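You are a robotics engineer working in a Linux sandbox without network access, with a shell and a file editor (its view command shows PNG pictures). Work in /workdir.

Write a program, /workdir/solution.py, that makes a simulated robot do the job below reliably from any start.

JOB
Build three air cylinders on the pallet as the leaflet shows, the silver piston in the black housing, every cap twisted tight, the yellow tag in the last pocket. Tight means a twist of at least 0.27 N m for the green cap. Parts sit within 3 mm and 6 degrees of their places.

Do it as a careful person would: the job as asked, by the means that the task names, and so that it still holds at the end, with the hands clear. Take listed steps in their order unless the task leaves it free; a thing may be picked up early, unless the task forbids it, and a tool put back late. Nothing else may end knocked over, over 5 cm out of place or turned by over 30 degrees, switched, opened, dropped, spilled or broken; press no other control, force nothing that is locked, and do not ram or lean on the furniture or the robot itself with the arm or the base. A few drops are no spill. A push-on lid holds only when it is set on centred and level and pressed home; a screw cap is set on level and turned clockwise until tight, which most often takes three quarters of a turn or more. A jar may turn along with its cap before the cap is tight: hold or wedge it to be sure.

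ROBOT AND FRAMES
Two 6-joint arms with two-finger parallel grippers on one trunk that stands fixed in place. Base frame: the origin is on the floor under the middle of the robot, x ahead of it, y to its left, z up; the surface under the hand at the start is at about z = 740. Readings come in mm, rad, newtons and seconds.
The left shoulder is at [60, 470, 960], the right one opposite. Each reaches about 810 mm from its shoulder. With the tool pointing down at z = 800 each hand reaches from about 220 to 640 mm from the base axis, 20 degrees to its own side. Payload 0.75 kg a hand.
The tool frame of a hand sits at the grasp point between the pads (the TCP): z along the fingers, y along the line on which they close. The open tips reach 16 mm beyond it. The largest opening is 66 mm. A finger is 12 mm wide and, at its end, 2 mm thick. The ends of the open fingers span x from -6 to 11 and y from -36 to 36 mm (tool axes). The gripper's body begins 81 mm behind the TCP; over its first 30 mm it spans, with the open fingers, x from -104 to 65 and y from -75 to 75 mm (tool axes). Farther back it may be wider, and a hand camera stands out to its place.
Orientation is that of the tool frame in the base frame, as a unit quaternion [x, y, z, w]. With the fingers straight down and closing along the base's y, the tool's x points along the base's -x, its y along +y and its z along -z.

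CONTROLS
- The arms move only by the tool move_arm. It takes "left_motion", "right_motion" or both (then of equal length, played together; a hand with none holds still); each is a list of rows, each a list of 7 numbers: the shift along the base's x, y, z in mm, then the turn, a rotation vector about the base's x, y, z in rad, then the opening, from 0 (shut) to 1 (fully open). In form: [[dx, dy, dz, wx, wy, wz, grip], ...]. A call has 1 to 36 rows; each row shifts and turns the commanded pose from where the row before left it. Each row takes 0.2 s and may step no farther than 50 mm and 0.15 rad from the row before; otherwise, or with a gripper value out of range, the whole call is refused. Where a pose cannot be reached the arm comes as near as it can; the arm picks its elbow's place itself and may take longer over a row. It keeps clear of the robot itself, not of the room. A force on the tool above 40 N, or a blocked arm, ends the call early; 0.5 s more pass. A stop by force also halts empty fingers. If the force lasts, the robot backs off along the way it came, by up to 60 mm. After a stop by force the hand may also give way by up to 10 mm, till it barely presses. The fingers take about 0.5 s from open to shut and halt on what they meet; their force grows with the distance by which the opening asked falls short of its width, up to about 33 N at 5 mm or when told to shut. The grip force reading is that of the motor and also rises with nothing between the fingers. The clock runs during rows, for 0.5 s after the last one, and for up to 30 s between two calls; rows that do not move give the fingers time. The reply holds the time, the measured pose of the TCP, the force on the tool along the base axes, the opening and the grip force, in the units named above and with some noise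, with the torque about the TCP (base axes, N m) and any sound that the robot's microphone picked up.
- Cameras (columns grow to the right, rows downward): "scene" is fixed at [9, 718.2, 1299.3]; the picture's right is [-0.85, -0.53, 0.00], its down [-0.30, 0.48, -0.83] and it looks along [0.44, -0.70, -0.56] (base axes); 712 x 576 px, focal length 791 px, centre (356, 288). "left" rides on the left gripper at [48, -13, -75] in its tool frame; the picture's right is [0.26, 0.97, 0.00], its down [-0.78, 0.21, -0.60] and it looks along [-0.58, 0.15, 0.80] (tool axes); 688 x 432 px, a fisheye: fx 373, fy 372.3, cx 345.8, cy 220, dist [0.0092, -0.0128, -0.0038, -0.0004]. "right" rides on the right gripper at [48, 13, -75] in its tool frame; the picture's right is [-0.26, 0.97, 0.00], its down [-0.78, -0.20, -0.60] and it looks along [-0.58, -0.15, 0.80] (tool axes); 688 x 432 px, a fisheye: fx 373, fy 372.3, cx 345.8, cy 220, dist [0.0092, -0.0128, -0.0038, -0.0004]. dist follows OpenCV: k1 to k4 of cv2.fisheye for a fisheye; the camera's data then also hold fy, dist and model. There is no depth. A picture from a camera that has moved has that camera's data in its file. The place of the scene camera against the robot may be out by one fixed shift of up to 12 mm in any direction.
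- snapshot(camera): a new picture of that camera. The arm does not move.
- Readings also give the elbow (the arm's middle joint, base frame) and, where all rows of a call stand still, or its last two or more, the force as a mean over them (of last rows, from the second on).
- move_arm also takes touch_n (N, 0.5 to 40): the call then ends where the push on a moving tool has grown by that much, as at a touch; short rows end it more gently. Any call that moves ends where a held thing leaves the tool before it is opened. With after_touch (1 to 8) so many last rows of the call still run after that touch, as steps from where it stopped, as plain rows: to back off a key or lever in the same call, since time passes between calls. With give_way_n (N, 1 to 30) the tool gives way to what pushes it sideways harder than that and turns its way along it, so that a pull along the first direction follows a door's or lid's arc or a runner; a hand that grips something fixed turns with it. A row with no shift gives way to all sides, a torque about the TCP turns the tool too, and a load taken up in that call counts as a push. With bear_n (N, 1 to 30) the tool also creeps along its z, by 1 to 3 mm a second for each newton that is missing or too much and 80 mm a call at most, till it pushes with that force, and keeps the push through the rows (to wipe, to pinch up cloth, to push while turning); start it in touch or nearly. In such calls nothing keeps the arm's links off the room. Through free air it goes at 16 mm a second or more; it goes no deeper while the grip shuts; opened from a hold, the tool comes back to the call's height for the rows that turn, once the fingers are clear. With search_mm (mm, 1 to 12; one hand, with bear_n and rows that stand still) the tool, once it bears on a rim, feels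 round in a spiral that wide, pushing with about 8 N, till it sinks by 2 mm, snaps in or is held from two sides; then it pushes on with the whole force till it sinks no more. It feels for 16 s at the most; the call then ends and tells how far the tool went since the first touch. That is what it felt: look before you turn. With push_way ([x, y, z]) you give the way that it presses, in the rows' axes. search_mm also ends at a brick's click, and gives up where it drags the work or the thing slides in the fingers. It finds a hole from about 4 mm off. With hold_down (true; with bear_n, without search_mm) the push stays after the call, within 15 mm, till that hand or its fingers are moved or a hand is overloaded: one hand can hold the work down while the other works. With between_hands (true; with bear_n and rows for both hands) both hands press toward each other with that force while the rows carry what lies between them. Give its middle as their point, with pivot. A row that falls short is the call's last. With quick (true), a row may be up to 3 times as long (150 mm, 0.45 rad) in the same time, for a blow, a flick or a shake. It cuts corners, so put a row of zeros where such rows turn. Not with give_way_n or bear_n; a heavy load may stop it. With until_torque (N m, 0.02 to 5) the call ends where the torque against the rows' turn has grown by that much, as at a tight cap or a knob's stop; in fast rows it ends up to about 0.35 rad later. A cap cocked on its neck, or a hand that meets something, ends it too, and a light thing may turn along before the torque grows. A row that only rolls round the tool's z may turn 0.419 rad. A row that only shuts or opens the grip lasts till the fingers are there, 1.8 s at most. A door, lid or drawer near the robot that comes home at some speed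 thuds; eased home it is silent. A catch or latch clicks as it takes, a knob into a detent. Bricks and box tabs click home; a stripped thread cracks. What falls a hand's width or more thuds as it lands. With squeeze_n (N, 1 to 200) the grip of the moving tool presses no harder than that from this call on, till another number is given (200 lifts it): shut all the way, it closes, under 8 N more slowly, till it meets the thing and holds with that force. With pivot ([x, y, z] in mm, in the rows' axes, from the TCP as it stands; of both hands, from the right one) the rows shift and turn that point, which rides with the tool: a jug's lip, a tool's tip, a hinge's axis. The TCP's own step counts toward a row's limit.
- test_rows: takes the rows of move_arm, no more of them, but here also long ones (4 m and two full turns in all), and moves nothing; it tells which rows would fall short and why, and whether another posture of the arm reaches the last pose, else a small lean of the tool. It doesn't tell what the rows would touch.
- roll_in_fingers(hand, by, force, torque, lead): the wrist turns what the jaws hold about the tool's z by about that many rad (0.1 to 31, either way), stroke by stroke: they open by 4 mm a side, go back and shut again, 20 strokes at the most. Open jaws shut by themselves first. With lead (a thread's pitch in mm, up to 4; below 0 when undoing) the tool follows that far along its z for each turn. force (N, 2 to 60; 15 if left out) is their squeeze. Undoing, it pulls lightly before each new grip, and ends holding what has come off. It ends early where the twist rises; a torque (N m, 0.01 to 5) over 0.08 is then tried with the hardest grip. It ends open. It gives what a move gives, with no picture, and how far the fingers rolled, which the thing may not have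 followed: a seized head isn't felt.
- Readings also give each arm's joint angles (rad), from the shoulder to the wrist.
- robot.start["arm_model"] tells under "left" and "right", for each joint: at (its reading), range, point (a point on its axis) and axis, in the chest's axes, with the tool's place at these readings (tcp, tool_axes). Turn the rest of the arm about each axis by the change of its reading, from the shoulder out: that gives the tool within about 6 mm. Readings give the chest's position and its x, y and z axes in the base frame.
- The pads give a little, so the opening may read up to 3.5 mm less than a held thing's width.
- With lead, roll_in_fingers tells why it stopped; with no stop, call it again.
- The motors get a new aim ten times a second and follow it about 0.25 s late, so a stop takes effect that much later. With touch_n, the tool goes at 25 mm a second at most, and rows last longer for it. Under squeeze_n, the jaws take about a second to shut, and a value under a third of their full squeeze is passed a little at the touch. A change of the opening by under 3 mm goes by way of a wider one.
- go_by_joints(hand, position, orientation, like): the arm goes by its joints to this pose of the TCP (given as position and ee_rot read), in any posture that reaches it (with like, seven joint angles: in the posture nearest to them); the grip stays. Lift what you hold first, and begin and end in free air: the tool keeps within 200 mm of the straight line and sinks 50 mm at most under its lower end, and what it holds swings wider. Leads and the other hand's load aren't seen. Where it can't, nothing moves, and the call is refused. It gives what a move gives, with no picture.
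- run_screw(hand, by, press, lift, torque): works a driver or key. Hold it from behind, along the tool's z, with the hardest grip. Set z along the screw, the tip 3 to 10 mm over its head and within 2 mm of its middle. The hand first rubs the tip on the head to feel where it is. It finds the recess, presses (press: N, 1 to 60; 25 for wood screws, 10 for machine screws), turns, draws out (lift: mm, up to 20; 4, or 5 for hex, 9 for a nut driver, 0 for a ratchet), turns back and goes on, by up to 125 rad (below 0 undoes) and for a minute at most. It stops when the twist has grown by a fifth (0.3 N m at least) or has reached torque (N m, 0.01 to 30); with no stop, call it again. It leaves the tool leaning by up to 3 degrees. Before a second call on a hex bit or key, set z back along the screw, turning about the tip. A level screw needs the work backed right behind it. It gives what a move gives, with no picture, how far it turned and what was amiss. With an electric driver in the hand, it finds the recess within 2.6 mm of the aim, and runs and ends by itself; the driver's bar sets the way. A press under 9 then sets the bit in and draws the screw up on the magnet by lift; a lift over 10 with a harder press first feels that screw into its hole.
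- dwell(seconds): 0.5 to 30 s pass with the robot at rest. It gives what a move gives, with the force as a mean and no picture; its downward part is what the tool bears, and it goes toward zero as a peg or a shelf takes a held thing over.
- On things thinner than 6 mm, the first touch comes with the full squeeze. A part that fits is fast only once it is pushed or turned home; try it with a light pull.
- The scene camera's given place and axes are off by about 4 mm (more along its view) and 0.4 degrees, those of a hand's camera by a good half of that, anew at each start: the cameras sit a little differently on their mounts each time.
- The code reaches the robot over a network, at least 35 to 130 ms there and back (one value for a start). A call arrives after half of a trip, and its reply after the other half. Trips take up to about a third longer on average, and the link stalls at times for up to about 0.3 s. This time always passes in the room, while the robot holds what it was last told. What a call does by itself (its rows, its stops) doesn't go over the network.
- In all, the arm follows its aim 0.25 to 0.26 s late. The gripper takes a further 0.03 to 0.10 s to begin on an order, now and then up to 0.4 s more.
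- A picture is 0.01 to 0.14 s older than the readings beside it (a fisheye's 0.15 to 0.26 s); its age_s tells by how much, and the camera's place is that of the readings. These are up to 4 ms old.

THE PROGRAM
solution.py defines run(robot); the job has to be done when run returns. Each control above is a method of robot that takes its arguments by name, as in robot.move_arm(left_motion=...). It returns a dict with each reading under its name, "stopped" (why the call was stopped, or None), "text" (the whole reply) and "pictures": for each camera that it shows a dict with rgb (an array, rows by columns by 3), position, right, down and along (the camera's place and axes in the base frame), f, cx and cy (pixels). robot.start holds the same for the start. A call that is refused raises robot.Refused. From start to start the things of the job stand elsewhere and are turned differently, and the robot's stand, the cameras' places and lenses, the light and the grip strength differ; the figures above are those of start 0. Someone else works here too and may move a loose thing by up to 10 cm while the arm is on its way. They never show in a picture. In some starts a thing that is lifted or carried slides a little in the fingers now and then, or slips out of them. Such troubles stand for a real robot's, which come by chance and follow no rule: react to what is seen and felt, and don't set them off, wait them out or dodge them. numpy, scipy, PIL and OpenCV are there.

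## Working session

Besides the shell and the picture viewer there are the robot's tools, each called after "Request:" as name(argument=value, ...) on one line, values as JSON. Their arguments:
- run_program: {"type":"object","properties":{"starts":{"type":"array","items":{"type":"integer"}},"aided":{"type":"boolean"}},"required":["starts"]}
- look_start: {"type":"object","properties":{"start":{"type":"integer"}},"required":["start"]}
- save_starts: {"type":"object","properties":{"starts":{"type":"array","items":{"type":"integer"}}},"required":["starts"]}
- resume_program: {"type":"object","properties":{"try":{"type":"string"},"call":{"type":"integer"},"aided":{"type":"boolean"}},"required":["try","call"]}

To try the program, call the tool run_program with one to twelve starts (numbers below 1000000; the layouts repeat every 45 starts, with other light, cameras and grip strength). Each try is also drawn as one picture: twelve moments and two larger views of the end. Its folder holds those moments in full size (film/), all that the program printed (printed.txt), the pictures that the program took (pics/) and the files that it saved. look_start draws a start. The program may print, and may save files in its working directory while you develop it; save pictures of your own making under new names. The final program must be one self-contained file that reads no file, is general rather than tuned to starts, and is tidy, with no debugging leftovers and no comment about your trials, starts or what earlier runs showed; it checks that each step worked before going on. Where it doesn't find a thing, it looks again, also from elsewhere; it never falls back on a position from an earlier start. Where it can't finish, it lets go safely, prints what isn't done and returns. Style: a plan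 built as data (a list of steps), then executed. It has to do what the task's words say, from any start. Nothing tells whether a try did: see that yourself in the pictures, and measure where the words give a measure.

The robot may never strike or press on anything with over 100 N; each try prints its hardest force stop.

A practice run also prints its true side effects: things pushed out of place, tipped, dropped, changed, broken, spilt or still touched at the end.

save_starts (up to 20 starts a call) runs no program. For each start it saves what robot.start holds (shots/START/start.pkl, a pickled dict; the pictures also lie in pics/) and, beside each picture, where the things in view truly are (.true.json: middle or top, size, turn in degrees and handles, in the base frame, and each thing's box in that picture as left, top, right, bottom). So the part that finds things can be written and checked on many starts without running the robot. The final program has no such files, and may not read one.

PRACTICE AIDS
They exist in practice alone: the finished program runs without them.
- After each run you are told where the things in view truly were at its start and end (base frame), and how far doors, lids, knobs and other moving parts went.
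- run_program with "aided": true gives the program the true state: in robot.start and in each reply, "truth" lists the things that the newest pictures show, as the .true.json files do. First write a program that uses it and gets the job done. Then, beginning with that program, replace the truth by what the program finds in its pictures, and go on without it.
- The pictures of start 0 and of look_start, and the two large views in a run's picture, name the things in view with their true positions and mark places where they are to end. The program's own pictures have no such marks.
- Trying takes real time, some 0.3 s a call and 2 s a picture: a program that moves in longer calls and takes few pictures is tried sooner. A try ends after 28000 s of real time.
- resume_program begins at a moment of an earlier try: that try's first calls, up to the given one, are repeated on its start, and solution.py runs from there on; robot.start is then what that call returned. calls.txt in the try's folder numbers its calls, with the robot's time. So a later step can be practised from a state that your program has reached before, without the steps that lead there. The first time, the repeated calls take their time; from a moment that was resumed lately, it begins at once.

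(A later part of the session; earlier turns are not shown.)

```bash
cd /workdir && cat src/a_geometry.py src/b_view.py src/c_arm.py
```

```text
"""Builds three air cylinders and sets the data tag on the pallet, in the leaflet's order.

Lengths are in mm and angles in rad. A pose is a 4 x 4 matrix in the base frame.
"""
import copy
import functools
import itertools
from dataclasses import dataclass, replace

import cv2
import numpy as np
from scipy import ndimage
from scipy.spatial import ConvexHull
from scipy.spatial.transform import Rotation

# ---------------------------------------------------------------------------- geometry

DEG = np.pi / 180
UP = np.array([0.0, 0.0, 1.0])


def turn(vector):
    return Rotation.from_rotvec(np.array(vector, float)).as_matrix()


def turn_of(matrix):
    return Rotation.from_matrix(matrix).as_rotvec()


def rot_y(angle):
    c, s = np.cos(angle), np.sin(angle)
    return np.array([[c, 0, s], [0, 1, 0], [-s, 0, c]])


def rot_z(angle):
    c, s = np.cos(angle), np.sin(angle)
    return np.array([[c, -s, 0], [s, c, 0], [0, 0, 1]])


def pose(position, axes=np.eye(3)):
    result = np.eye(4)
    result[:3, :3], result[:3, 3] = axes, position
    return result


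def inverse(frame):
    return pose(-frame[:3, :3].T @ frame[:3, 3], frame[:3, :3].T)


def carry(frame, points):
    return np.asarray(points, float) @ frame[:3, :3].T + frame[:3, 3]


def nudged(frame, twist):
    """The frame shifted by twist[:3] and turned about its own origin by twist[3:]."""
    return pose(frame[:3, 3] + twist[:3], turn(twist[3:]) @ frame[:3, :3])


def shifted(frame, shift):
    return pose(frame[:3, 3] + shift, frame[:3, :3])


def spun(frame, centre, angle):
    """The frame turned about the vertical through centre."""
    return pose(centre + rot_z(angle) @ (frame[:3, 3] - centre), rot_z(angle) @ frame[:3, :3])


def twist_between(start, end):
    return np.r_[end[:3, 3] - start[:3, 3], turn_of(end[:3, :3] @ start[:3, :3].T)]


def stretch(start, end, step, swing=0.14):
    """Poses along the straight line from start to end, at most step mm and swing rad apart."""
    twist = twist_between(start, end)
    count = int(max(1, np.ceil(norm(twist[:3]) / step), np.ceil(norm(twist[3:]) / swing)))
    return [nudged(start, twist * k / count) for k in range(1, count + 1)]


def norm(vectors):
    return np.linalg.norm(vectors, axis=-1)


def unit(vectors):
    return vectors / np.maximum(norm(vectors), 1e-9)[..., None]


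def wrap(angle, period=2 * np.pi):
    return (angle + period / 2) % period - period / 2


def tilt_of(frame):
    return np.arccos(np.clip(frame[2, 2], -1, 1))


def yaw_of(frame):
    return np.arctan2(frame[1, 0], frame[0, 0])


def tool_axes(heading, lean):
    """Fingers down and closing level, their tips leaning forward along the heading."""
    return rot_z(heading) @ rot_y(-lean) @ np.diag([-1.0, 1.0, -1.0])


def heading_and_lean(tool):
    heading = np.arctan2(-tool[0, 1], tool[1, 1])
    return heading, np.arctan2(tool[:3, 2] @ rot_z(heading)[:, 0], -tool[2, 2])


class Setback(Exception):
    """A step did not work out and may be tried again."""


# ---------------------------------------------------------------------------- pictures

class View:
    """A picture with the pose of its camera, and the pixels that the fingers leave free."""

    def __init__(self, picture):
        self.rgb = np.asarray(picture["rgb"])
        axes = np.array([picture["right"], picture["down"], picture["along"]], float).T
        self.camera = pose(picture["position"], Rotation.from_matrix(axes).as_matrix())
        self.focal = np.array([picture["f"], picture.get("fy", picture["f"])])
        self.centre = np.array([picture["cx"], picture["cy"]])
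        self.dist = picture.get("dist")
        self.free = np.ones(self.rgb.shape[:2], bool)
        smooth = cv2.GaussianBlur(self.rgb.astype(np.float32), (0, 0), 0.7)
        self.colour = smooth / np.percentile(smooth.mean(2), 75)

    @property
    def eye(self):
        return self.camera[:3, 3]

    def slopes(self):
        """The change of colour from column to column and from row to row, against the brightness there."""
        return [np.float32(np.gradient(self.colour, axis=axis) / (norm(self.colour) + 0.2)[..., None]) for axis in (1, 0)]

    def bend(self, angle):
        return 1 + angle ** 2 * np.polyval(self.dist[::-1], angle ** 2)

    def project(self, points):
        local = (np.asarray(points, float) - self.eye) @ self.camera[:3, :3]
        if self.dist is None:
            return local[..., :2] / local[..., 2:] * self.focal + self.centre
        radius = norm(local[..., :2]) + 1e-9
        angle = np.minimum(np.arctan2(radius, local[..., 2]), 1.3)
        return local[..., :2] * (angle * self.bend(angle) / radius)[..., None] * self.focal + self.centre

    def rays(self, pixels):
        flat = (np.asarray(pixels, float) - self.centre) / self.focal
        depth = np.ones(flat.shape[:-1])
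        if self.dist is not None:
            angle = radius = norm(flat) + 1e-9
            for _ in range(6):
                angle = radius / self.bend(angle)
            depth = radius / np.tan(angle)
        return unit(np.concatenate([flat, depth[..., None]], -1)) @ self.camera[:3, :3].T

    def on_level(self, pixels, height):
        rays = self.rays(pixels)
        return self.eye + rays * ((height - self.eye[2]) / np.minimum(rays[..., 2], -1e-3))[..., None]

    def shows(self, pixels, border=4):
        rows, columns = self.free.shape
        u, v = np.clip(pixels[..., 0], 0, columns - 1), np.clip(pixels[..., 1], 0, rows - 1)
        inside = (u >= border) & (u < columns - border) & (v >= border) & (v < rows - border)
        return inside & self.free[v.astype(int), u.astype(int)]

    def hide(self, corners, margin=0):
        """Marks the pixels behind the convex body with these corners as hidden."""
        share = np.linspace(0, 1, 7)[:, None, None, None]
        points = (corners[:, None] * share + corners[None] * (1 - share)).reshape(-1, 3)
        hull = cv2.convexHull(np.round(self.project(points)).astype(np.int32))
        hidden = np.zeros(self.free.shape, np.uint8)
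        cv2.fillConvexPoly(hidden, hull, 1)
        cv2.polylines(hidden, [hull], True, 1, 2 * margin + 1)
        self.free = self.free & (hidden == 0)

    def drift(self, point, shifts):
        """By how many pixels things near the point move with each of the shifts."""
        return (self.project(point + shifts) - self.project(point))[:, None]

    def pixels_per_mm(self, point):
        return self.focal[0] / norm(point - self.eye)


def sample(image, pixels):
    """The image's values at these pixels, interpolated."""
    flat = pixels.reshape(-1, 2).astype(np.float32)
    grid = np.pad(flat, ((0, -len(flat) % 1000), (0, 0))).reshape(-1, 1000, 2)
    values = cv2.remap(image, grid, None, cv2.INTER_LINEAR, borderMode=cv2.BORDER_REPLICATE)
    return values.reshape(-1, *image.shape[2:])[:len(flat)].reshape(pixels.shape[:-1] + image.shape[2:])


# An outline is an array of edge points. Each has its place, its direction along the edge, a direction
# across the edge and the change of colour that way, which is zero where it may be any.

ANY, LIGHT = np.zeros(3), unit(np.ones(3))
RED, GREEN = unit(np.array([1, -0.5, -0.5])), unit(np.array([-0.5, 1, -0.5]))
YELLOW, BRONZE = unit(np.array([0.5, 0.5, -1])), unit(np.array([1, 0, -1.0]))


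def circle(radius, height, change, centre=(0, 0), count=48):
    """A level circle, with this change of colour from its inside to its outside."""
    angle = np.linspace(0, 2 * np.pi, count, endpoint=False)
    outward = np.stack([np.cos(angle), np.sin(angle), 0 * angle], 1)
    return np.stack([radius * outward + [*centre, height], np.cross(UP, outward), outward,
                     np.tile(change, (count, 1))], 1)


def line(start, end, across, change, count):
    start, end = np.array(start, float), np.array(end, float)
    places = start + np.linspace(0.1, 0.9, count)[:, None] * (end - start)
    return np.stack([places, *(np.tile(row, (count, 1)) for row in (unit(end - start), across, change))], 1)


def drum(eye, radius, low, high, change, count=48):
    """The silhouette of an upright cylinder as it is seen from the eye."""
    pieces = []
    for height, way in ((low, -1), (high, 1)):
        rim = circle(radius, height, change, count=count)
        wall_shows = rim[:, 2] @ eye > radius
        rim[:, 2, 2] = way
        pieces.append(rim[wall_shows != (way * (eye[2] - height) > 0)])
    if norm(eye[:2]) > 1.5 * radius:
        for side in (1, -1):
            outward = rot_z(np.arctan2(eye[1], eye[0]) + side * np.arccos(radius / norm(eye[:2])))[:, 0]
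            pieces.append(line(radius * outward + low * UP, radius * outward + high * UP, outward, change,
                               int(1 + (high - low) * count / radius / 12)))
    return np.concatenate(pieces)


def crosses(eye, outline, radius, low, high):
    """Which of the outline's lines of sight run through this upright cylinder, before or behind their point."""
    rays = outline[:, 0] - eye
    ends = np.sort((np.array([low, high]) - eye[2]) / (rays[:, 2:] + 1e-9), 1)
    nearest = np.clip(-(rays[:, :2] @ eye[:2]) / (norm(rays[:, :2]) ** 2 + 1e-9), ends[:, 0], ends[:, 1])
    return norm(eye[:2] + nearest[:, None] * rays[:, :2]) < radius


def projected_outline(view, outline, frame):
    """Places, pixels, pixel normals and changes of colour of the outline's points that the view shows."""
    places = carry(frame, outline[:, 0])
    pixels = view.project(places)
    along = view.project(places + 0.1 * outline[:, 1] @ frame[:3, :3].T) - pixels
    across = view.project(places + 0.1 * outline[:, 2] @ frame[:3, :3].T) - pixels
    normals = unit(along[:, ::-1] * [1, -1])
    normals *= np.sign(np.sum(normals * across, 1))[:, None]
    shown = view.shows(pixels)
    return places[shown], pixels[shown], normals[shown], outline[shown, 3]


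def edge_strength(slope, changes):
    return np.where(changes.any(-1), np.sum(slope * changes, -1), norm(slope))


def nearest_edges(view, pixels, normals, changes, reach):
    """Offset along each normal, and contrast, of the best edge within reach pixels."""
    steps = np.arange(-np.ceil(reach) - 1, np.ceil(reach) + 1.1, 0.5)
    lanes = pixels[:, None] + normals[:, None] * steps[:, None]
    aside = normals[:, None, ::-1] * [1, -1]
    profile = sum(sample(view.colour, lanes + k * aside) for k in (-1, 0, 1)) / 3
    slope = edge_strength(profile[:, 2:] - profile[:, :-2], changes[:, None])
    before, at, after, steps = slope[:, :-2], slope[:, 1:-1], slope[:, 2:], steps[2:-2]
    peaks = np.where((at >= before) & (at >= after), at, 0) / (norm(profile[:, 2:-2]) + 0.2)
    peaks *= view.shows(lanes[:, 2:-2], 1)
    best = np.argmax(np.sqrt(np.maximum(peaks, 0)) * (1 - 0.4 * (steps / reach) ** 2), 1)
    before, at, after, contrast = (a[np.arange(len(best)), best] for a in (before, at, after, peaks))
    return steps[best] + 0.25 * (before - after) / np.minimum(before - 2 * at + after, -1e-6), contrast


@dataclass
class Fit:
    frame: np.ndarray
    covariance: np.ndarray
    matched: int = 0
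    shown: int = 0

    @property
    def share(self):
        return self.matched / max(self.shown, 1)


def spread(*deviations):
    return np.diag(np.square(deviations, dtype=float))


def fit_outline(views, outline_at, expected, covariance, reaches, start=None, faint=0.015, noise=0.8):
    """The pose near the expected one at which the outline lies on the edges of the views.

    outline_at gives the outline as it is seen from a point of the thing's own frame.
    """
    fit = Fit(expected if start is None else start, covariance)
    prior = np.linalg.inv(covariance)
    for reach in reaches:
        slopes, misses, shown = [np.zeros((0, 6))], [np.zeros(0)], 0
        for view in views:
            outline = outline_at(carry(inverse(fit.frame), view.eye))
            places, pixels, normals, changes = projected_outline(view, outline, fit.frame)
            if len(places):
                offset, strength = nearest_edges(view, pixels, normals, changes, reach)
                slope = np.stack([np.sum((view.project(places + 0.01 * axis) - pixels) * normals, 1)
                                  for axis in np.eye(3)], 1) / 0.01
                slopes.append(np.c_[slope, np.cross(places - fit.frame[:3, 3], slope)][strength > faint])
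                misses.append(offset[strength > faint])
                shown += len(places)
        slopes, misses = np.concatenate(slopes), np.concatenate(misses)
        step, so_far = np.zeros(6), twist_between(expected, fit.frame)
        for width in np.array([3, 2, 1.4, 1, 1]) * max(0.5, reach / 6):
            weights = 1 / (1 + ((misses - slopes @ step) / width) ** 2) ** 2 / (noise * max(1, reach / 3)) ** 2
            information = (slopes.T * weights) @ slopes + prior
            step = np.linalg.solve(information, (slopes.T * weights) @ misses - prior @ so_far)
        matched = int(np.sum(abs(misses - slopes @ step) < 0.8))
        fit = Fit(nudged(fit.frame, step), np.linalg.inv(information), matched, shown)
    return fit


def outline_scores(view, outline_at, frame, shifts):
    """For each shift of the frame, how well the view's edges run along the outline (1 at best, 0 by chance).

    Also gives the share of the outline that the view shows.
    """
    outline = outline_at(carry(inverse(frame), view.eye))
    _, pixels, normals, changes = projected_outline(view, outline, frame)
    if not len(pixels):
        return np.zeros(len(shifts)), 0.0
    pixels = pixels + view.drift(frame[:3, 3], shifts)
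    slope = []
    for image in view.slopes:
        colours = sample(image, pixels)
        slope.append(np.einsum("spc,pc->sp", colours, np.where(changes.any(1)[:, None], changes, LIGHT)))
    across = slope[0] * normals[:, 0] + slope[1] * normals[:, 1]
    along = slope[0] * normals[:, 1] - slope[1] * normals[:, 0]
    sense = np.where(changes.any(1), across, abs(across))
    scores = (sense * abs(across) - along ** 2 * np.where(changes.any(1), 0, 1)) / (across ** 2 + along ** 2 + 1e-4)
    return scores.mean(1), len(normals) / len(outline)


@dataclass(frozen=True)
class Colour:
    """Ranges of the logs of red and of blue over green, and of the brightness against the table's."""
    red: tuple = (-9, 9)
    blue: tuple = (-9, 9)
    light: tuple = (0, 9)

    def covers(self, colours):
        tints = np.log((colours + 0.02) / (colours[..., 1:2] + 0.02))
        values = np.stack([tints[..., 0], tints[..., 2], colours.mean(-1)], -1)
        low, high = np.transpose([self.red, self.blue, self.light])
        return np.all((values > low) & (values < high), -1)

# ---------------------------------------------------------------------------- the arms

UPPER_ARM, FOREARM, HAND, ELBOW_OFFSET = 305.85, 300.0, 199.8, 0.196
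JOINT_LOW = np.array([-3.0, -1.75, 0.42, -2.9, 0.2, -2.95])
JOINT_HIGH = np.array([3.0, 1.21, 3.0, 2.9, 2.15, 2.95])
EASY_LOW, EASY_HIGH = np.array([-2.0, -1.2, 1.0, -2.0, 0.7, -2.2]), np.array([2.0, 1.0, 2.8, 2.0, 1.9, 2.2])
EASY_SCALE = np.array([0.4, 0.2, 0.15, 0.4, 0.15, 0.4])
SHOULDER, ELBOW, WRIST = 1, 2, [3, 4]
# How far each joint trails its command and sags under it, in all postures and for each mm of reach.
PLAY, PLAY_PER_MM = np.array([1.0, 1.7, 6.3, 3.7, 4.5, 2.0]) / 1000, np.array([0, 2.5e-5, 0, 0, 0, 0])
SAG, SAG_PER_MM = np.array([0, 0, 0.010, 0, 0, 0]), np.array([0, 4e-5, 0, 0, 0, 0])
# A dying shake that frees the elbow's and the wrist's joints and leaves them near their command.
SHAKE = np.outer([-30, 20, -14, 9, -5, 0], [0, 0, -0.75, 0.65, 1, 0]) / 1000
MAX_OPENING = 66.0
TIP = np.array([3.6, 0.0, 16.5])

# One finger, from its pad outward: the corners of its body and the lines of its silhouette.
FINGER_BODY = np.array([[8.6, 0, 16.6], [8.6, 2.3, 16.6], [-1.4, -0.3, 16.6], [-1.4, 2.3, 16.6],
                        [17, 0, -25], [16, 18, -20], [-16, 0, -25], [-16, 18, -20]])
FINGER_ROOT = np.array([[15, 0, -24], [16, 18, -22], [-16, 0, -22], [-16, 18, -22], [22, 3, -38], [23, 30, -36],
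                        [-24, 0, -58], [-24, 30, -58], [25, 0, -58], [25, 30, -58]])
FINGER_LINES = [([5.22, -0.24, 16.55], [-1.18, -0.26, 16.55], [0, -1, 1], LIGHT, 8),
                ([-1.18, -0.26, 16.55], [-15.9, 3.78, -24.45], [-0.3, -1, 0], LIGHT, 20),
                ([8.44, 2.22, 16.55], [15.83, 17.14, -19.45], [1, 0.5, 1], LIGHT, 20)]


def on_both_fingers(points, opening):
    return [(np.asarray(points) + [0, opening / 2, 0]) * [1, side, 1] for side in (1, -1)]


def finger_outline(opening):
    outline = np.concatenate([line(*edge) for edge in FINGER_LINES])
    outline[:, 0, 1] += opening / 2
    mirrored = outline.copy()
    mirrored[:, :3, 1] *= -1
    return np.concatenate([outline, mirrored])


class Arm:
    """One arm: its kinematics, its readings and moves that allow for the friction in its joints."""

    def __init__(self, robot, name):
        self.robot, self.name = robot, name
        self.side = 1 if name == "left" else -1
        self.shoulder = np.add(robot.start["chest position"], robot.start["arm_model"][name]["point"][1])
        self.errors = np.zeros(12)
        self.take_reading(robot.start)
        self.mount = inverse(self.read) @ View(robot.start["pictures"][name]).camera
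        self.command = self.aim(self.backward(self.read))
        self.grip = min(1.0, self.opening / MAX_OPENING)

    def take_reading(self, reply):
        self.read = pose(reply[self.name + "_position"], Rotation.from_quat(reply[self.name + "_ee_rot"]).as_matrix())
        self.joints = np.delete(reply[self.name + "_joint angles"], 2)
        self.opening = reply[self.name + "_grip_width"]
        self.force = np.array(reply[self.name + "_force"])
        self.moment = np.array(reply[self.name + "_moment"])

    def forward(self, joints):
        base = rot_z(-self.side * joints[0])
        forearm = base @ rot_y(joints[1] + joints[2])
        wrist = self.shoulder + UPPER_ARM * base @ rot_y(joints[1] + ELBOW_OFFSET)[:, 2] + FOREARM * forearm[:, 2]
        axes = forearm @ rot_z(-self.side * joints[3]) @ rot_y(joints[4]) @ rot_z(-self.side * joints[5])
        return pose(wrist + HAND * axes[:, 2], axes)

    def backward(self, tool):
        """The joints, elbow up, that bring the tool nearest to this pose."""
        wrist = tool[:3, 3] - HAND * tool[:3, 2] - self.shoulder
        bend = np.arccos(np.clip((wrist @ wrist - UPPER_ARM ** 2 - FOREARM ** 2) / (2 * UPPER_ARM * FOREARM), -1, 1))
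        swing = np.arctan2(wrist[1], wrist[0])
        raised = np.arctan2(norm(wrist[:2]), wrist[2]) - np.arctan2(FOREARM * np.sin(bend),
                                                                    UPPER_ARM + FOREARM * np.cos(bend))
        rest = (rot_z(swing) @ rot_y(raised + bend)).T @ tool[:3, :3]
        return np.array([-self.side * swing, raised - ELBOW_OFFSET, bend + ELBOW_OFFSET,
                         -self.side * np.arctan2(rest[1, 2], rest[0, 2]), np.arccos(np.clip(rest[2, 2], -1, 1)),
                         -self.side * np.arctan2(rest[2, 1], -rest[2, 0])])

    def correction(self, joints, errors=None):
        """What turns a read pose into the true one, given the errors of the joints and of the shoulder's seat."""
        errors = self.errors if errors is None else errors
        seat = nudged(pose(self.shoulder), errors[6:]) @ pose(-self.shoulder)
        return seat @ self.forward(joints + errors[:6]) @ inverse(self.forward(joints))

    @property
    def tool(self):
        return self.correction(self.joints) @ self.read

    def as_read(self, tool):
        read = tool
        for _ in range(3):
            read = inverse(self.correction(self.backward(read))) @ tool
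        return read

    def strain(self, tool):
        """A cost that grows as the pose stretches the arm out or brings its joints near their ends."""
        joints = self.backward(tool) - self.errors[:6]
        if np.any(joints < JOINT_LOW) or np.any(joints > JOINT_HIGH):
            return np.inf
        return np.sum((np.maximum(np.maximum(EASY_LOW - joints, joints - EASY_HIGH), 0) / EASY_SCALE) ** 2)

    def bearing(self, point):
        return np.arctan2(point[1] - self.shoulder[1], point[0] - self.shoulder[0])

    def aim(self, joints, way=0.0):
        """The command that brings the arm to these joints, each coming this way (-1 to 1)."""
        reach = norm((self.forward(joints)[:3, 3] - self.shoulder)[:2])
        return self.forward(joints + (PLAY + PLAY_PER_MM * reach) * way - SAG - SAG_PER_MM * reach)

    def send(self, commands, rest=0, **options):
        """Moves the commanded pose through these poses. Returns why it stopped, if it did."""
        rows = []
        for command in commands:
            for passed in stretch(self.command, command, 48.0):
                rows.append([*map(float, twist_between(self.command, passed)), self.grip])
                self.command = passed
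        rows += [[0.0] * 6 + [self.grip]] * rest
        for first in range(0, len(rows), 36):
            reply = self.robot.move_arm(**{self.name + "_motion": rows[first:first + 36]}, **options)
            for arm in (self, self.other):
                arm.take_reading(reply)
                if reply["stopped"]:
                    arm.command = arm.aim(arm.backward(arm.read))
            if reply["stopped"]:
                return reply["stopped"]
        return None

    def course(self, path):
        """Commands that lead the joints along the path, first taking up their play wherever they turn round."""
        commands, joints, way = [], self.backward(self.read), None
        for wanted in path:
            before, way = way, np.clip((wanted - joints) / (0.004 if way is None else 0.002), -1, 1)
            if before is None or abs(way - before)[SHOULDER] > 1:
                commands.append(self.aim(joints, way))
            commands.append(self.aim(wanted, way))
            joints = wanted
        return commands

    def drive(self, commands, joints, rest=0, trust=0.6):
        """Sends commands that should end at these joints, and learns from where they really end."""
        stopped = self.send(commands, rest)
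        if stopped:
            raise Setback(f"the {self.name} arm was stopped: {stopped}")
        self.command = nudged(self.command, trust * twist_between(self.forward(joints), self.read))

    def joints_along(self, tools, step):
        corners = [self.read] + [self.as_read(tool) for tool in tools]
        return [self.backward(passed) for start, end in zip(corners, corners[1:])
                for passed in stretch(start, end, step)]

    def move(self, *tools, step=40.0, rest=0, trust=0.6):
        """Goes along straight lines by these true poses, and eases into the last."""
        path = self.joints_along(tools, step)
        before = path[-2] if len(path) > 1 else self.backward(self.read)
        if abs(path[-1] - before).max() > 0.03:
            path.insert(-1, 0.3 * before + 0.7 * path[-1])
        self.drive(self.course(path), path[-1], rest, trust)

    def swing(self, start, end):
        """Joints along the way on which all of them turn evenly, a row apart."""
        frames = [self.forward(joints) for joints in np.linspace(start, end, 9)]
        steps = np.array([twist_between(*pair) for pair in zip(frames, frames[1:])])
        count = 8 * max(norm(steps[:, :3]).max() / 44, norm(steps[:, 3:]).max() / 0.135)
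        return list(np.linspace(start, end, int(count) + 2)[1:])

    def follow(self, path, rest=0):
        """Goes along these joints, and eases into the last."""
        before = path[-2] if len(path) > 1 else self.backward(self.read)
        if abs(path[-1] - before).max() > 0.03:
            path = path[:-1] + [0.3 * before + 0.7 * path[-1], path[-1]]
        self.drive(self.course(path), path[-1], rest)

    def place_of(self, joints, point):
        return carry(self.correction(joints) @ self.forward(joints), point)

    def solve(self, point, target, free):
        """The joints that bring this point of the tool to the target when only the free ones move."""
        joints = self.backward(self.read)
        for _ in range(3):
            place = self.place_of(joints, point)
            slopes = np.stack([self.place_of(joints + 1e-4 * axis, point) - place for axis in np.eye(6)[free]], 1)
            joints[free] += 1e-4 * np.linalg.lstsq(slopes, target - place, rcond=None)[0]
        return joints

    def hover(self, tool, height):
        """The pose from which the shoulder alone brings the tool down by about this height."""
        joints = self.backward(tool)
        joints[SHOULDER] -= height / norm((tool[:3, 3] - self.shoulder)[:2])
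        return self.forward(joints)

    def line_up(self, point, target, tolerance, by=SHOULDER, tries=7):
        """Sets the wrist so that the shoulder alone will bring this point of the tool down on the target.

        By the elbow, the point is brought right to the target.
        """
        for _ in range(tries):
            joints = self.backward(self.read)
            change = (self.solve(point, target, [by, *WRIST]) - joints) * (SHAKE[0] != 0)
            astray = abs(change) * [0, 0, 2 * HAND, HAND, HAND, 0] > tolerance
            if not astray.any() or (by == ELBOW and norm(self.place_of(joints, point) - target) < tolerance):
                return True
            joints += change * astray
            self.drive([self.aim(joints + shake * astray) for shake in SHAKE], joints, trust=0.5)
        return False

    def sink(self, point, height, step=4.0):
        """The joints along which the shoulder alone brings this point of the tool to that height."""
        start, end = self.backward(self.read), self.backward(self.read)
        place = self.place_of(start, point)
        for _ in range(3):
            end[SHOULDER] += (self.place_of(end, point)[2] - height) / norm((place - self.shoulder)[:2])
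        return list(np.linspace(start, end, int(np.ceil(abs(place[2] - height) / step)) + 1)[1:])

    def relax(self):
        """Takes the push off the joints, so that none creeps on later."""
        self.send([self.aim(self.backward(self.read))])

    def want_opening(self, opening):
        self.grip = float(np.clip(opening / MAX_OPENING, 0, 1))

    def set_opening(self, opening):
        self.want_opening(opening)
        self.send([], rest=1)

    def raised(self, tool, height):
        """The pose lifted till the whole hand is above this height, and drawn in if the arm is too short for that."""
        tool = shifted(tool, UP * max(0, height - carry(tool, hand_points(self.side, 66))[:, 2].min()))
        for _ in range(30):
            if self.backward(tool)[ELBOW] > 0.6:
                break
            tool = shifted(tool, -5 * rot_z(self.bearing(tool[:3, 3] - HAND * tool[:3, 2]))[:, 0])
        return tool

    def route(self, goal, height, bow):
        """Joints on the way up to the height, across in a bow toward the robot, and down to the goal."""
        goal = self.as_read(goal)
        start, end = self.raised(self.read, height), self.raised(goal, height)
        swing = self.swing(self.backward(start), self.backward(end))
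        bows = bow * np.sin(np.linspace(0, np.pi, len(swing) + 1)[1:])
        legs = (stretch(self.read, start, 35),
                [self.raised(shifted(self.forward(joints), [-back, 0, 0]), height) for joints, back in zip(swing, bows)],
                stretch(end, goal, 35))
        return [[self.backward(passed) for passed in leg] for leg in legs]

    def look(self):
        """A picture by the hand's camera, with the readings that place it."""
        view = View(self.robot.snapshot(camera=self.name)["pictures"][self.name])
        view.arm, view.joints, view.read, view.opening = self, self.joints, self.read, self.opening
        self.place(view)
        self.hide_fingers(view)
        return view

    def place(self, view):
        view.camera = self.correction(view.joints) @ view.read @ self.mount

    def hide_fingers(self, view):
        view.free = np.ones_like(view.free)
        for body in on_both_fingers(FINGER_BODY, view.opening) + on_both_fingers(FINGER_ROOT, view.opening):
            view.hide(carry(view.camera @ inverse(self.mount), body), margin=4)

    def find_fingers(self, views):
        """Works out how the camera truly sits on the hand from the open fingers in its pictures."""
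        view = copy.copy(views[0])
        view.camera, view.free = self.mount, np.ones_like(view.free)
        view.colour = np.max([other.colour for other in views], axis=0)
        fit = fit_outline([view], lambda eye: finger_outline(view.opening), np.eye(4),
                          spread(3, 3, 3, 0.003, 0.003, 0.003), (30, 20, 12, 7, 4, 3), faint=0.12)
        if fit.share < 0.6:
            raise Setback(f"the {self.name} fingers do not show clearly")
        self.mount = inverse(fit.frame) @ self.mount
        for view in views:
            self.place(view)
            self.hide_fingers(view)
```

```bash
cd /workdir && cat src/d_pallet.py src/e_parts.py src/f_room.py
```

```text
# ---------------------------------------------------------------------------- the pallet

TABLE, PALLET_TOP, POCKET_DEPTH = 740.0, 775.0, 4.0
POCKET_RADIUS, POCKET_X, POCKET_Y = 20.68, 59.42, 35.03
LABEL_Y, LABEL_HALF = -47.95, (25.1, 6.6)

# The leaflet's pockets, as seen from the pallet's label.
POCKETS = {"back left": (-POCKET_X, POCKET_Y), "back right": (POCKET_X, POCKET_Y),
           "front right": (POCKET_X, -POCKET_Y), "front left": (-POCKET_X, -POCKET_Y)}


def pallet_outline(pockets, label=True):
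    x, y = LABEL_HALF
    edges = [circle(POCKET_RADIUS, 0, LIGHT, POCKETS[name], 40) for name in pockets]
    for side in (1, -1) if label else ():
        edges.append(line([-x, LABEL_Y + side * y, 0.7], [x, LABEL_Y + side * y, 0.7], [0, -side, 0], LIGHT, 14))
        edges.append(line([side * x, LABEL_Y - y, 0.7], [side * x, LABEL_Y + y, 0.7], [-side, 0, 0], LIGHT, 5))
    return np.concatenate(edges)


class Calibration:
    """A Kalman filter that learns both arms' errors and the pallet's pose from views of the pallet.

    An arm has lasting errors in its joints and seat, and passing ones that change with its posture.
    """

    LASTING = np.r_[np.array([1.0, 0.6, 0.6, 2.5, 1.0, 4.0]) * DEG, 2.0, 2.0, 3.0, [0.3 * DEG] * 3]
    PASSING = np.array([0.05, 0.06, 0.09, 0.15, 0.15, 0.15]) * DEG
    ONE_VIEW = spread(0.15, 0.15, 0.15, 0.001, 0.001, 0.001)

    def __init__(self, arms):
        self.arms = arms
        self.slots = {arm.name: 3 + 18 * k + np.arange(18) for k, arm in enumerate(arms)}
        self.joints = {arm.name: arm.joints for arm in arms}
        self.state = np.zeros(39)
        self.covariance = spread(1, 1, 1, *self.LASTING, *self.PASSING, *self.LASTING, *self.PASSING)

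    @property
    def pallet(self):
        return pose([*self.state[:2], PALLET_TOP], rot_z(self.state[2]))

    def set_pallet(self, frame, shift, swing):
        self.state[:3] = frame[0, 3], frame[1, 3], yaw_of(frame)
        self.covariance[:3], self.covariance[:, :3] = 0, 0
        self.loosen_pallet(shift, swing)

    def loosen_pallet(self, shift, swing):
        self.covariance[:3, :3] += spread(shift, shift, swing)

    def errors(self, arm, state):
        own = state[self.slots[arm.name]]
        return np.r_[own[:6] + own[12:], own[6:12]]

    def follow(self, view):
        """Lets the passing errors fade by how far the joints have gone since the arm's last view."""
        arm = view.arm
        slots = self.slots[arm.name][12:]
        kept = np.ones(39)
        kept[slots] = np.exp(-abs(view.joints - self.joints[arm.name]) / 0.6)
        self.joints[arm.name] = view.joints
        self.state *= kept
        self.covariance *= np.outer(kept, kept)
        self.covariance[slots, slots] += self.PASSING ** 2 * (1 - kept[slots] ** 2)
        arm.errors = self.errors(arm, self.state)
        arm.place(view)

    def forget_passing(self, views):
        """Places these views anew by the lasting errors alone."""
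        for arm in self.arms:
            slots = self.slots[arm.name][12:]
            self.state[slots], self.covariance[slots], self.covariance[:, slots] = 0, 0, 0
            self.covariance[slots, slots] = self.PASSING ** 2
            arm.errors = self.errors(arm, self.state)
        for view in views:
            view.arm.place(view)

    def seen_pallet(self, view, state):
        """Where the pallet would show in the view if this state were the true one."""
        truly = view.arm.correction(view.joints, self.errors(view.arm, state))
        return view.arm.correction(view.joints) @ inverse(truly) @ pose([*state[:2], PALLET_TOP], rot_z(state[2]))

    def doubt(self, view):
        """How the pallet's pose in the view depends on the state, and how uncertain it is."""
        slopes = np.stack([twist_between(self.pallet, self.seen_pallet(view, self.state + 1e-5 * axis)) / 1e-5
                           for axis in np.eye(39)], 1)
        lever = np.eye(6)
        lever[:3, 3:] = np.cross(np.eye(3), self.pallet[:3, 3] - view.read[:3, 3]).T
        return slopes, slopes @ self.covariance @ slopes.T + lever @ self.ONE_VIEW @ lever.T

    def learn(self, view, outline, start=None, least=30):
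        """Fits the pallet in the view and takes the result in. Returns the fit, or None if it is poor."""
        slopes, doubt = self.doubt(view)
        blur = np.sqrt(np.trace(doubt[:3, :3])) * view.pixels_per_mm(self.pallet[:3, 3])
        reaches = [reach for reach in (14, 9, 6) if reach < 4 * blur and (start is None or reach < 10)] + [4, 3, 2.5]
        fit = fit_outline([view], lambda eye: outline, self.pallet, doubt, reaches, start=start)
        if fit.matched < least or fit.share < 0.5:
            return None
        gain = self.covariance @ slopes.T @ np.linalg.inv(doubt)
        state = self.state
        for _ in range(3):
            state = self.state + gain @ (twist_between(self.seen_pallet(view, state), fit.frame)
                                         + slopes @ (state - self.state))
        self.state = state
        self.covariance -= gain @ (doubt - fit.covariance) @ gain.T
        for arm in self.arms:
            arm.errors = self.errors(arm, self.state)
        view.arm.place(view)
        return fit


# The table as a map, with a cell every 1.5 mm.
CELL, MAP_CORNER = 1.5, np.array([150.0, -420.0])
MAP = MAP_CORNER + CELL * np.stack(np.meshgrid(np.arange(380), np.arange(620), indexing="ij"), -1)


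def mapped(view, image, height):
    """The view's image laid on the map at this height, and the cells that it shows from near enough."""
    places = np.dstack([MAP, np.zeros(MAP.shape[:2]) + height])
    pixels = view.project(places)
    return sample(image, pixels), view.shows(pixels) & (norm(places - view.eye) < 2 * (view.eye[2] - height) + 40)


def pocket_map(view):
    """For each cell, from 0 to 1: how much it looks like the middle of a pocket, a ring round a plain floor."""
    grey, shown = mapped(view, np.log(view.colour.mean(2) + 0.05), PALLET_TOP)
    slope = np.dstack(np.gradient(grey)) * shown[..., None]
    around = CELL * np.stack(np.mgrid[-16:17, -16:17], -1)
    ring, floor = np.exp(-(norm(around) - POCKET_RADIUS) ** 2), 1.0 * (norm(around) < 14)
    rough = cv2.filter2D(norm(slope), -1, floor / floor.sum())
    slope /= (norm(slope) + 0.02)[..., None]
    rim = sum(cv2.filter2D(slope[..., k], -1, unit(around)[..., k] * ring / ring.sum()) for k in (0, 1))
    return np.clip(rim / 0.3 - 1, 0, 1) * np.clip(2 - rough / 0.02, 0, 1)


def spot_pallet(views, blur, expected=None):
    """How many pockets fit the views at best, and the pallet's pose for that, up to half a turn."""
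    pockets = 0
    for view in views:
        away = CELL * np.minimum(cv2.distanceTransform(np.uint8(pocket_map(view) < 0.3), cv2.DIST_L2, 5), 50)
        pockets = pockets + np.exp(-(away / blur) ** 2)
    pockets = np.sqrt(pockets)
    yaws, scales, near = np.arange(0, 180, 3) * DEG, [1.0], True
    if expected is not None:
        yaws, scales = yaw_of(expected) + np.arange(-14, 15, 2) * DEG, np.arange(0.91, 1.1, 0.03)
        near = norm(MAP - expected[:2, 3]) < 50
    best = 0.0, None
    for yaw, scale in itertools.product(yaws, scales):
        steps = np.round(np.array(list(POCKETS.values())) @ rot_z(yaw)[:2, :2].T * scale / CELL).astype(int)
        score = near * sum(np.roll(pockets, -step, (0, 1)) for step in steps)
        if score.max() > best[0]:
            seen = np.r_[MAP[score == score.max()][0], PALLET_TOP]
            best = score.max(), pose(views[0].eye + (seen - views[0].eye) / scale, rot_z(yaw))
    return best


def print_on_label(views, pallet):
    """How strongly the views are patterned where this pose puts the pallet's label."""
    patch = np.mgrid[-22:22.1, LABEL_Y - 5:LABEL_Y + 5.1, 0.7:1].reshape(3, -1).T
    contrasts = []
    for view in views:
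        pixels = view.project(carry(pallet, patch))
        if view.shows(pixels).mean() > 0.7:
            grey = sample(view.colour, pixels[view.shows(pixels)]).mean(1)
            contrasts.append(grey.std() / grey.mean())
    return np.median(contrasts) if contrasts else 0.1

# ---------------------------------------------------------------------------- the parts
# A part's frame has its origin in the middle of its foot and its z along its axis.

RADIUS, HOUSING_HEIGHT, TUBE_HEIGHT, CAP_HEIGHT, CAP_PLATE = 19.9, 25.0, 23.0, 8.0, 3.6
CYLINDER_HEIGHT, THIRD = 28.8, 120 * DEG
REDDISH, GREENISH = Colour(red=(0.6, 9)), Colour(red=(-9, -0.5), blue=(-9, -0.15))
YELLOWISH, BRONZED = Colour(red=(-0.1, 0.35), blue=(-9, -0.6)), Colour(red=(0.08, 0.9), blue=(-1.6, -0.06))
BLACK, GREY = Colour(red=(-0.45, 0.2), light=(0, 0.33)), Colour((-0.28, 0.05), (-0.08, 0.26), (0.3, 9))
TEAL = Colour((-0.7, -0.3), (0.04, 0.35), (0.3, 0.8))


def housing_outline(eye, bore, shine, contrast):
    """The rim's inner edge, the tube's top and, if it stands out, the silhouette."""
    edges = [circle(16.9, HOUSING_HEIGHT, shine), circle(12.35, TUBE_HEIGHT, -shine, count=36),
             circle(bore, TUBE_HEIGHT, shine, count=36)] if eye[2] > HOUSING_HEIGHT + 0.4 * norm(eye[:2]) else []
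    return np.concatenate(edges + [drum(eye, RADIUS, 0, HOUSING_HEIGHT, contrast, 60 if contrast.any() else 30)])


def piston_outline(eye, radius, contrast):
    """The silhouette; on a piston that hardly stands out, also the seal, the rod's end and its hole."""
    head, rod = drum(eye, radius, 0, 3, contrast, 36), drum(eye, 3.6, 3, 21, contrast, 16)
    if contrast.any():
        return np.concatenate([head[~crosses(eye, head, 4.1, 3, 21)], rod[~crosses(eye, rod, radius + 0.5, 0, 3)]])
    if eye[2] < 3:
        rod = rod[~crosses(eye, rod, radius + 0.5, 0, 3)]
    else:
        head = head[~crosses(eye, head, 4.1, 3, 21)]
    seal = np.concatenate([circle(radius, 0.8, LIGHT, count=30), circle(radius, 2.2, LIGHT, count=30)])
    faces = seal[:, 2] @ unit(eye) > 0.3
    seal[:, 2] = np.sign(seal[:, 0, 2:] - 1.5) * UP
    return np.concatenate([head, rod, seal[faces]] + [circle(1.5, 21, LIGHT, count=8)] * int(unit(eye)[2] > 0.6))


@functools.lru_cache(None)
def spring_wire():
    """Points of the wire, and its direction there: four turns between two closed ends."""
    angle = np.linspace(-1, 5, 270) * 2 * np.pi
    wire = np.stack([SR * np.cos(angle), SR * np.sin(angle), np.clip(0.7 + SP * angle / 2 / np.pi, 0.7, 0.7 + 4 * SP)], 1)
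    return wire, unit(np.gradient(wire, axis=0))


SR, SP, SW = 6.55, 3.9, 0.75
def spring_outline(eye):
    """The edges of the wire where no other turn covers them, or the silhouette from where it is too fine to see."""
    if norm(eye) > 195:
        return drum(eye, 7.2, 0.5, 16.5, -BRONZE, 30)
    whole = spring_wire()[0]
    wire, along = (rows[::2] for rows in spring_wire())
    across = unit(np.cross(along, eye - wire))
    edges = np.concatenate([np.stack([wire + SW * side * across, along, side * across, 0 * wire - BRONZE], 1)
                            for side in (1, -1)])
    nearest = (unit(edges[:, 0] + 0.5 * edges[:, 2] - eye) @ unit(whole - eye).T).max(1)
    return edges[np.arccos(np.minimum(nearest, 1)) * norm(eye - whole.mean(0)) > SW + 0.35]


def cap_outline(eye, top=CAP_HEIGHT):
    return drum(eye, RADIUS - 0.1, top - CAP_PLATE, top, -GREEN, 72)


def cylinder_outline(eye):
    return cap_outline(eye, CYLINDER_HEIGHT)


def tag_outline(eye):
    rings = [circle(radius + 0.65 * side, 18, side * YELLOW, count=24) for radius in (9.7, 13.7) for side in (1, -1)]
    return np.concatenate([drum(eye, RADIUS, 0, 18, -YELLOW, 60)] + rings * int(eye[2] > 40))


def ring(radius, height, count=16):
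    return circle(radius, height, ANY, count=count)[:, 0]


@dataclass(frozen=True, eq=False)
class Kind:
    """A kind of part."""
    name: str
    colour: Colour
    skin: np.ndarray  # points at which it shows that colour
    outline: callable
    profile: tuple  # radius and height of the rims on which it can rest
    grip_depth: float  # how far under its top the tips take it
    mouth: float = 0.0  # how high over the pallet its foot is as it enters its place,
    seat: float = -POCKET_DEPTH  # and once it is in
    drop: float = 0.0  # how far above its seat the fingers have to let it go
    lying_tilt: float = None
    rights_itself: float = 0.0  # from up to this tilt
    lying_grips: tuple = ()  # height and width of the places at which it can be taken when it lies
    phases: int = 1  # in how many turns about its axis it looks different
    least_score: float = 0.4

    @property
    def height(self):
        return self.profile[-1][1]

    @property
    def radius(self):
        return max(radius for radius, _ in self.profile)

    @property
    def width(self):
        return 2 * self.profile[-1][0]

    def middle(self, frame):
        return carry(frame, UP * self.height / 2)

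    def depth_under(self, axes):
        """How far the part reaches below its origin when it is turned this way."""
        return max(radius * norm(axes[2, :2]) - height * axes[2, 2] for radius, height in self.profile)

    def resting(self, axes, place, level):
        """The part's frame when it rests on the level with its middle over the place."""
        return pose([*(place[:2] - axes[:2, 2] * self.height / 2), level + self.depth_under(axes)], axes)

    def off_upright(self, axes):
        """The tilt from standing; a part that lies level can stand on either end."""
        tilt = tilt_of(axes)
        return min(tilt, np.pi - tilt) if self.lying_tilt == 90 * DEG else tilt

    def attitudes(self):
        """The ways in which it may stand or lie."""
        spins = [rot_z(2 * np.pi * k / self.phases) for k in range(self.phases)]
        if self.lying_tilt is None:
            return spins
        headings = np.arange(0, 180 if self.lying_tilt == 90 * DEG else 360, 15) * DEG
        return spins + [rot_z(heading) @ rot_y(self.lying_tilt) @ spin for heading in headings for spin in spins]


def housing(name, colour, bore, shine, contrast):
    outline = functools.partial(housing_outline, bore=bore, shine=shine, contrast=contrast)
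    return Kind(name, colour, ring(18.4, 24), outline, ((RADIUS, 0), (RADIUS, HOUSING_HEIGHT)), grip_depth=11)


def piston(name, colour, radius, contrast, least_score):
    outline = functools.partial(piston_outline, radius=radius, contrast=contrast)
    return Kind(name, colour, np.r_[ring(radius - 2, 3, 8), ring(1, 10, 4), ring(1, 16, 4)], outline,
                ((radius, 0), (radius, 3), (3.6, 21)), grip_depth=7, mouth=19, seat=-1, drop=10,
                lying_tilt=np.pi / 2 + np.arctan2(radius - 3.6, 18), rights_itself=30 * DEG,
                lying_grips=((13.5, 7.2), (1.5, 2 * radius)), least_score=least_score)


RED_HOUSING = housing("red housing", REDDISH, 10.5, np.array([1.0, 0, 0]), -RED)
BLACK_HOUSING = housing("black housing", BLACK, 8.5, LIGHT, LIGHT)
SILVER_HOUSING = housing("silver housing", GREY, 10.5, LIGHT, ANY)
BLACK_PISTON = piston("black piston", BLACK, 9.5, LIGHT, least_score=0.4)
SILVER_PISTON = piston("silver piston", GREY, 7.5, ANY, least_score=0.22)
SPRING = Kind("spring", BRONZED, spring_wire()[0][::9], spring_outline, ((7.5, 0), (7.5, 17)), grip_depth=6.5,
              mouth=20, seat=2.5, drop=10, lying_tilt=90 * DEG, rights_itself=21 * DEG, lying_grips=((8.5, 15),),
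              phases=6, least_score=0.15)
CAP = Kind("green cap", GREENISH, ring(9, CAP_HEIGHT), cap_outline,
           ((16.4, 0), (RADIUS, CAP_HEIGHT - CAP_PLATE), (RADIUS, CAP_HEIGHT)), grip_depth=3.8, mouth=21, seat=16.8)
TAG = Kind("yellow tag", YELLOWISH, ring(17, 18), tag_outline, ((RADIUS, 0), (RADIUS, 18)), grip_depth=8)
CYLINDER = Kind("cylinder", GREENISH, ring(9, CYLINDER_HEIGHT), cylinder_outline,
                ((RADIUS, 0), (RADIUS, CYLINDER_HEIGHT)), grip_depth=10)


@dataclass(eq=False)
class Part:
    kind: Kind
    frame: np.ndarray
    level: float
    score: float = 1.0

    @property
    def middle(self):
        return self.kind.middle(self.frame)

    @property
    def upright(self):
        return tilt_of(self.frame) < 30 * DEG


def turn_of_marks(view, frame, radius, height, half_width):
    """The yaw, up to a third of a turn, of three light marks on this circle of the frame, and how clear they are."""
    angles = np.arange(360) * DEG
    centre = carry(frame, UP * height)
    level = np.stack([np.cos(angles), np.sin(angles), -(frame[0, 2] * np.cos(angles) + frame[1, 2] * np.sin(angles))], 1)
    pixels = view.project(centre + radius * level)
    light, shown = np.log(sample(view.colour, pixels)[:, 0] + 0.05), 1.0 * view.shows(pixels)

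    def mean_about(half):
        total, count = (ndimage.uniform_filter1d(row, 2 * half + 1, mode="wrap") for row in (light * shown, shown))
        return total / np.maximum(count, 1e-3)

    clear = (shown * (mean_about(half_width) - mean_about(3 * half_width))).reshape(3, 120).sum(0)
    return angles[np.argmax(clear)], clear.max()


def best_frame(views, kind, frames, reach):
    """Of these frames, each shifted by up to reach mm, the one that the views bear out best, and its score."""
    step = max(reach / 16, 1.2 / max(view.pixels_per_mm(frames[0][:3, 3]) for view in views))
    ticks = step * np.arange(-np.ceil(reach / step), np.ceil(reach / step) + 1)
    shifts = np.array([(x, y, 0) for x in ticks for y in ticks])
    best = -1.0, frames[0]
    for frame in frames:
        total, weight = 0, 0.3
        for view in views:
            scores, share = outline_scores(view, kind.outline, frame, shifts)
            pixels = view.project(carry(frame, kind.skin))
            pixels = pixels[view.shows(pixels)] + view.drift(frame[:3, 3], shifts)
            if pixels.size:
                scores *= np.minimum(kind.colour.covers(sample(view.colour, pixels)).mean(1) / 0.8, 1)
            if len(views) > 1:
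                scores = cv2.blur(cv2.dilate(scores.reshape(len(ticks), -1), np.ones((4, 4))), (2, 2)).ravel()
            total, weight = total + scores * share ** 2, weight + share ** 2
        if total.max() / weight > best[0]:
            best = total.max() / weight, shifted(frame, shifts[np.argmax(total)])
    return best
# ---------------------------------------------------------------------------- room to move

def box_corners(x, y, z):
    return np.array(list(itertools.product(x, y, z)), float)


def along_edges(corners, step):
    """Points along the edges of the convex body with these corners."""
    edges = {tuple(sorted(pair)) for face in ConvexHull(corners).simplices for pair in itertools.combinations(face, 2)}
    return np.concatenate([np.linspace(corners[a], corners[b], int(2 + norm(corners[a] - corners[b]) / step))
                           for a, b in edges])


@functools.lru_cache(None)
def hand_points(side, opening):
    """Points on the fingers, their seats, the rail, the motor, both cameras and the wrist, in the tool's frame."""
    seat = box_corners((-20, 20), (0, 28), (-78, -58))
    fingers = [along_edges(body, step) for part, step in ((FINGER_BODY, 4), (FINGER_ROOT, 10), (seat, 16))
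               for body in on_both_fingers(part, opening)]
    rail = np.r_[box_corners((-18, 18), (-75, 75), (-101, -78)), box_corners((-33, 33), (-30, 30), (-101, -78))]
    bodies = [rail, box_corners((-60, 15), (-16, 16), (-137, -100)), box_corners((-110, -58), (-25, 25), (-142, -100)),
              box_corners((30, 65), (-24 * side, -2 * side), (-96, -73)), box_corners((-35, 35), (-35, 35), (-230, -140))]
    return np.unique(np.concatenate(fingers + [along_edges(body, 16) for body in bodies]).round(1), axis=0)


@dataclass
class Block:
    """Something that stands in the way: an upright box with rounded corners, or a cylinder."""
    centre: np.ndarray
    top: float
    radius: float = 0.0
    half: tuple = (0.0, 0.0)
    yaw: float = 0.0

    @property
    def row(self):
        return [*self.centre[:2], *self.half, self.yaw, self.radius, self.top]

    def aside(self, points):
        """How far each point lies beside it."""
        return beside(points, *self.row[:-1])


def beside(points, x, y, half_x, half_y, yaw, radius):
    local = (points[..., 0] - x + 1j * (points[..., 1] - y)) * np.exp(-1j * yaw)
    along, across = abs(local.real) - half_x, abs(local.imag) - half_y
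    return np.hypot(np.maximum(along, 0), np.maximum(across, 0)) + np.minimum(np.maximum(along, across), 0) - radius


def distances(points, blocks):
    """The distance of each point from each of the blocks, which are given as rows."""
    aside, above = beside(points[:, None], *blocks.T[:-1]), points[:, 2:] - blocks[:, -1]
    return np.hypot(np.maximum(aside, 0), np.maximum(above, 0)) + np.minimum(np.maximum(aside, above), 0)
```

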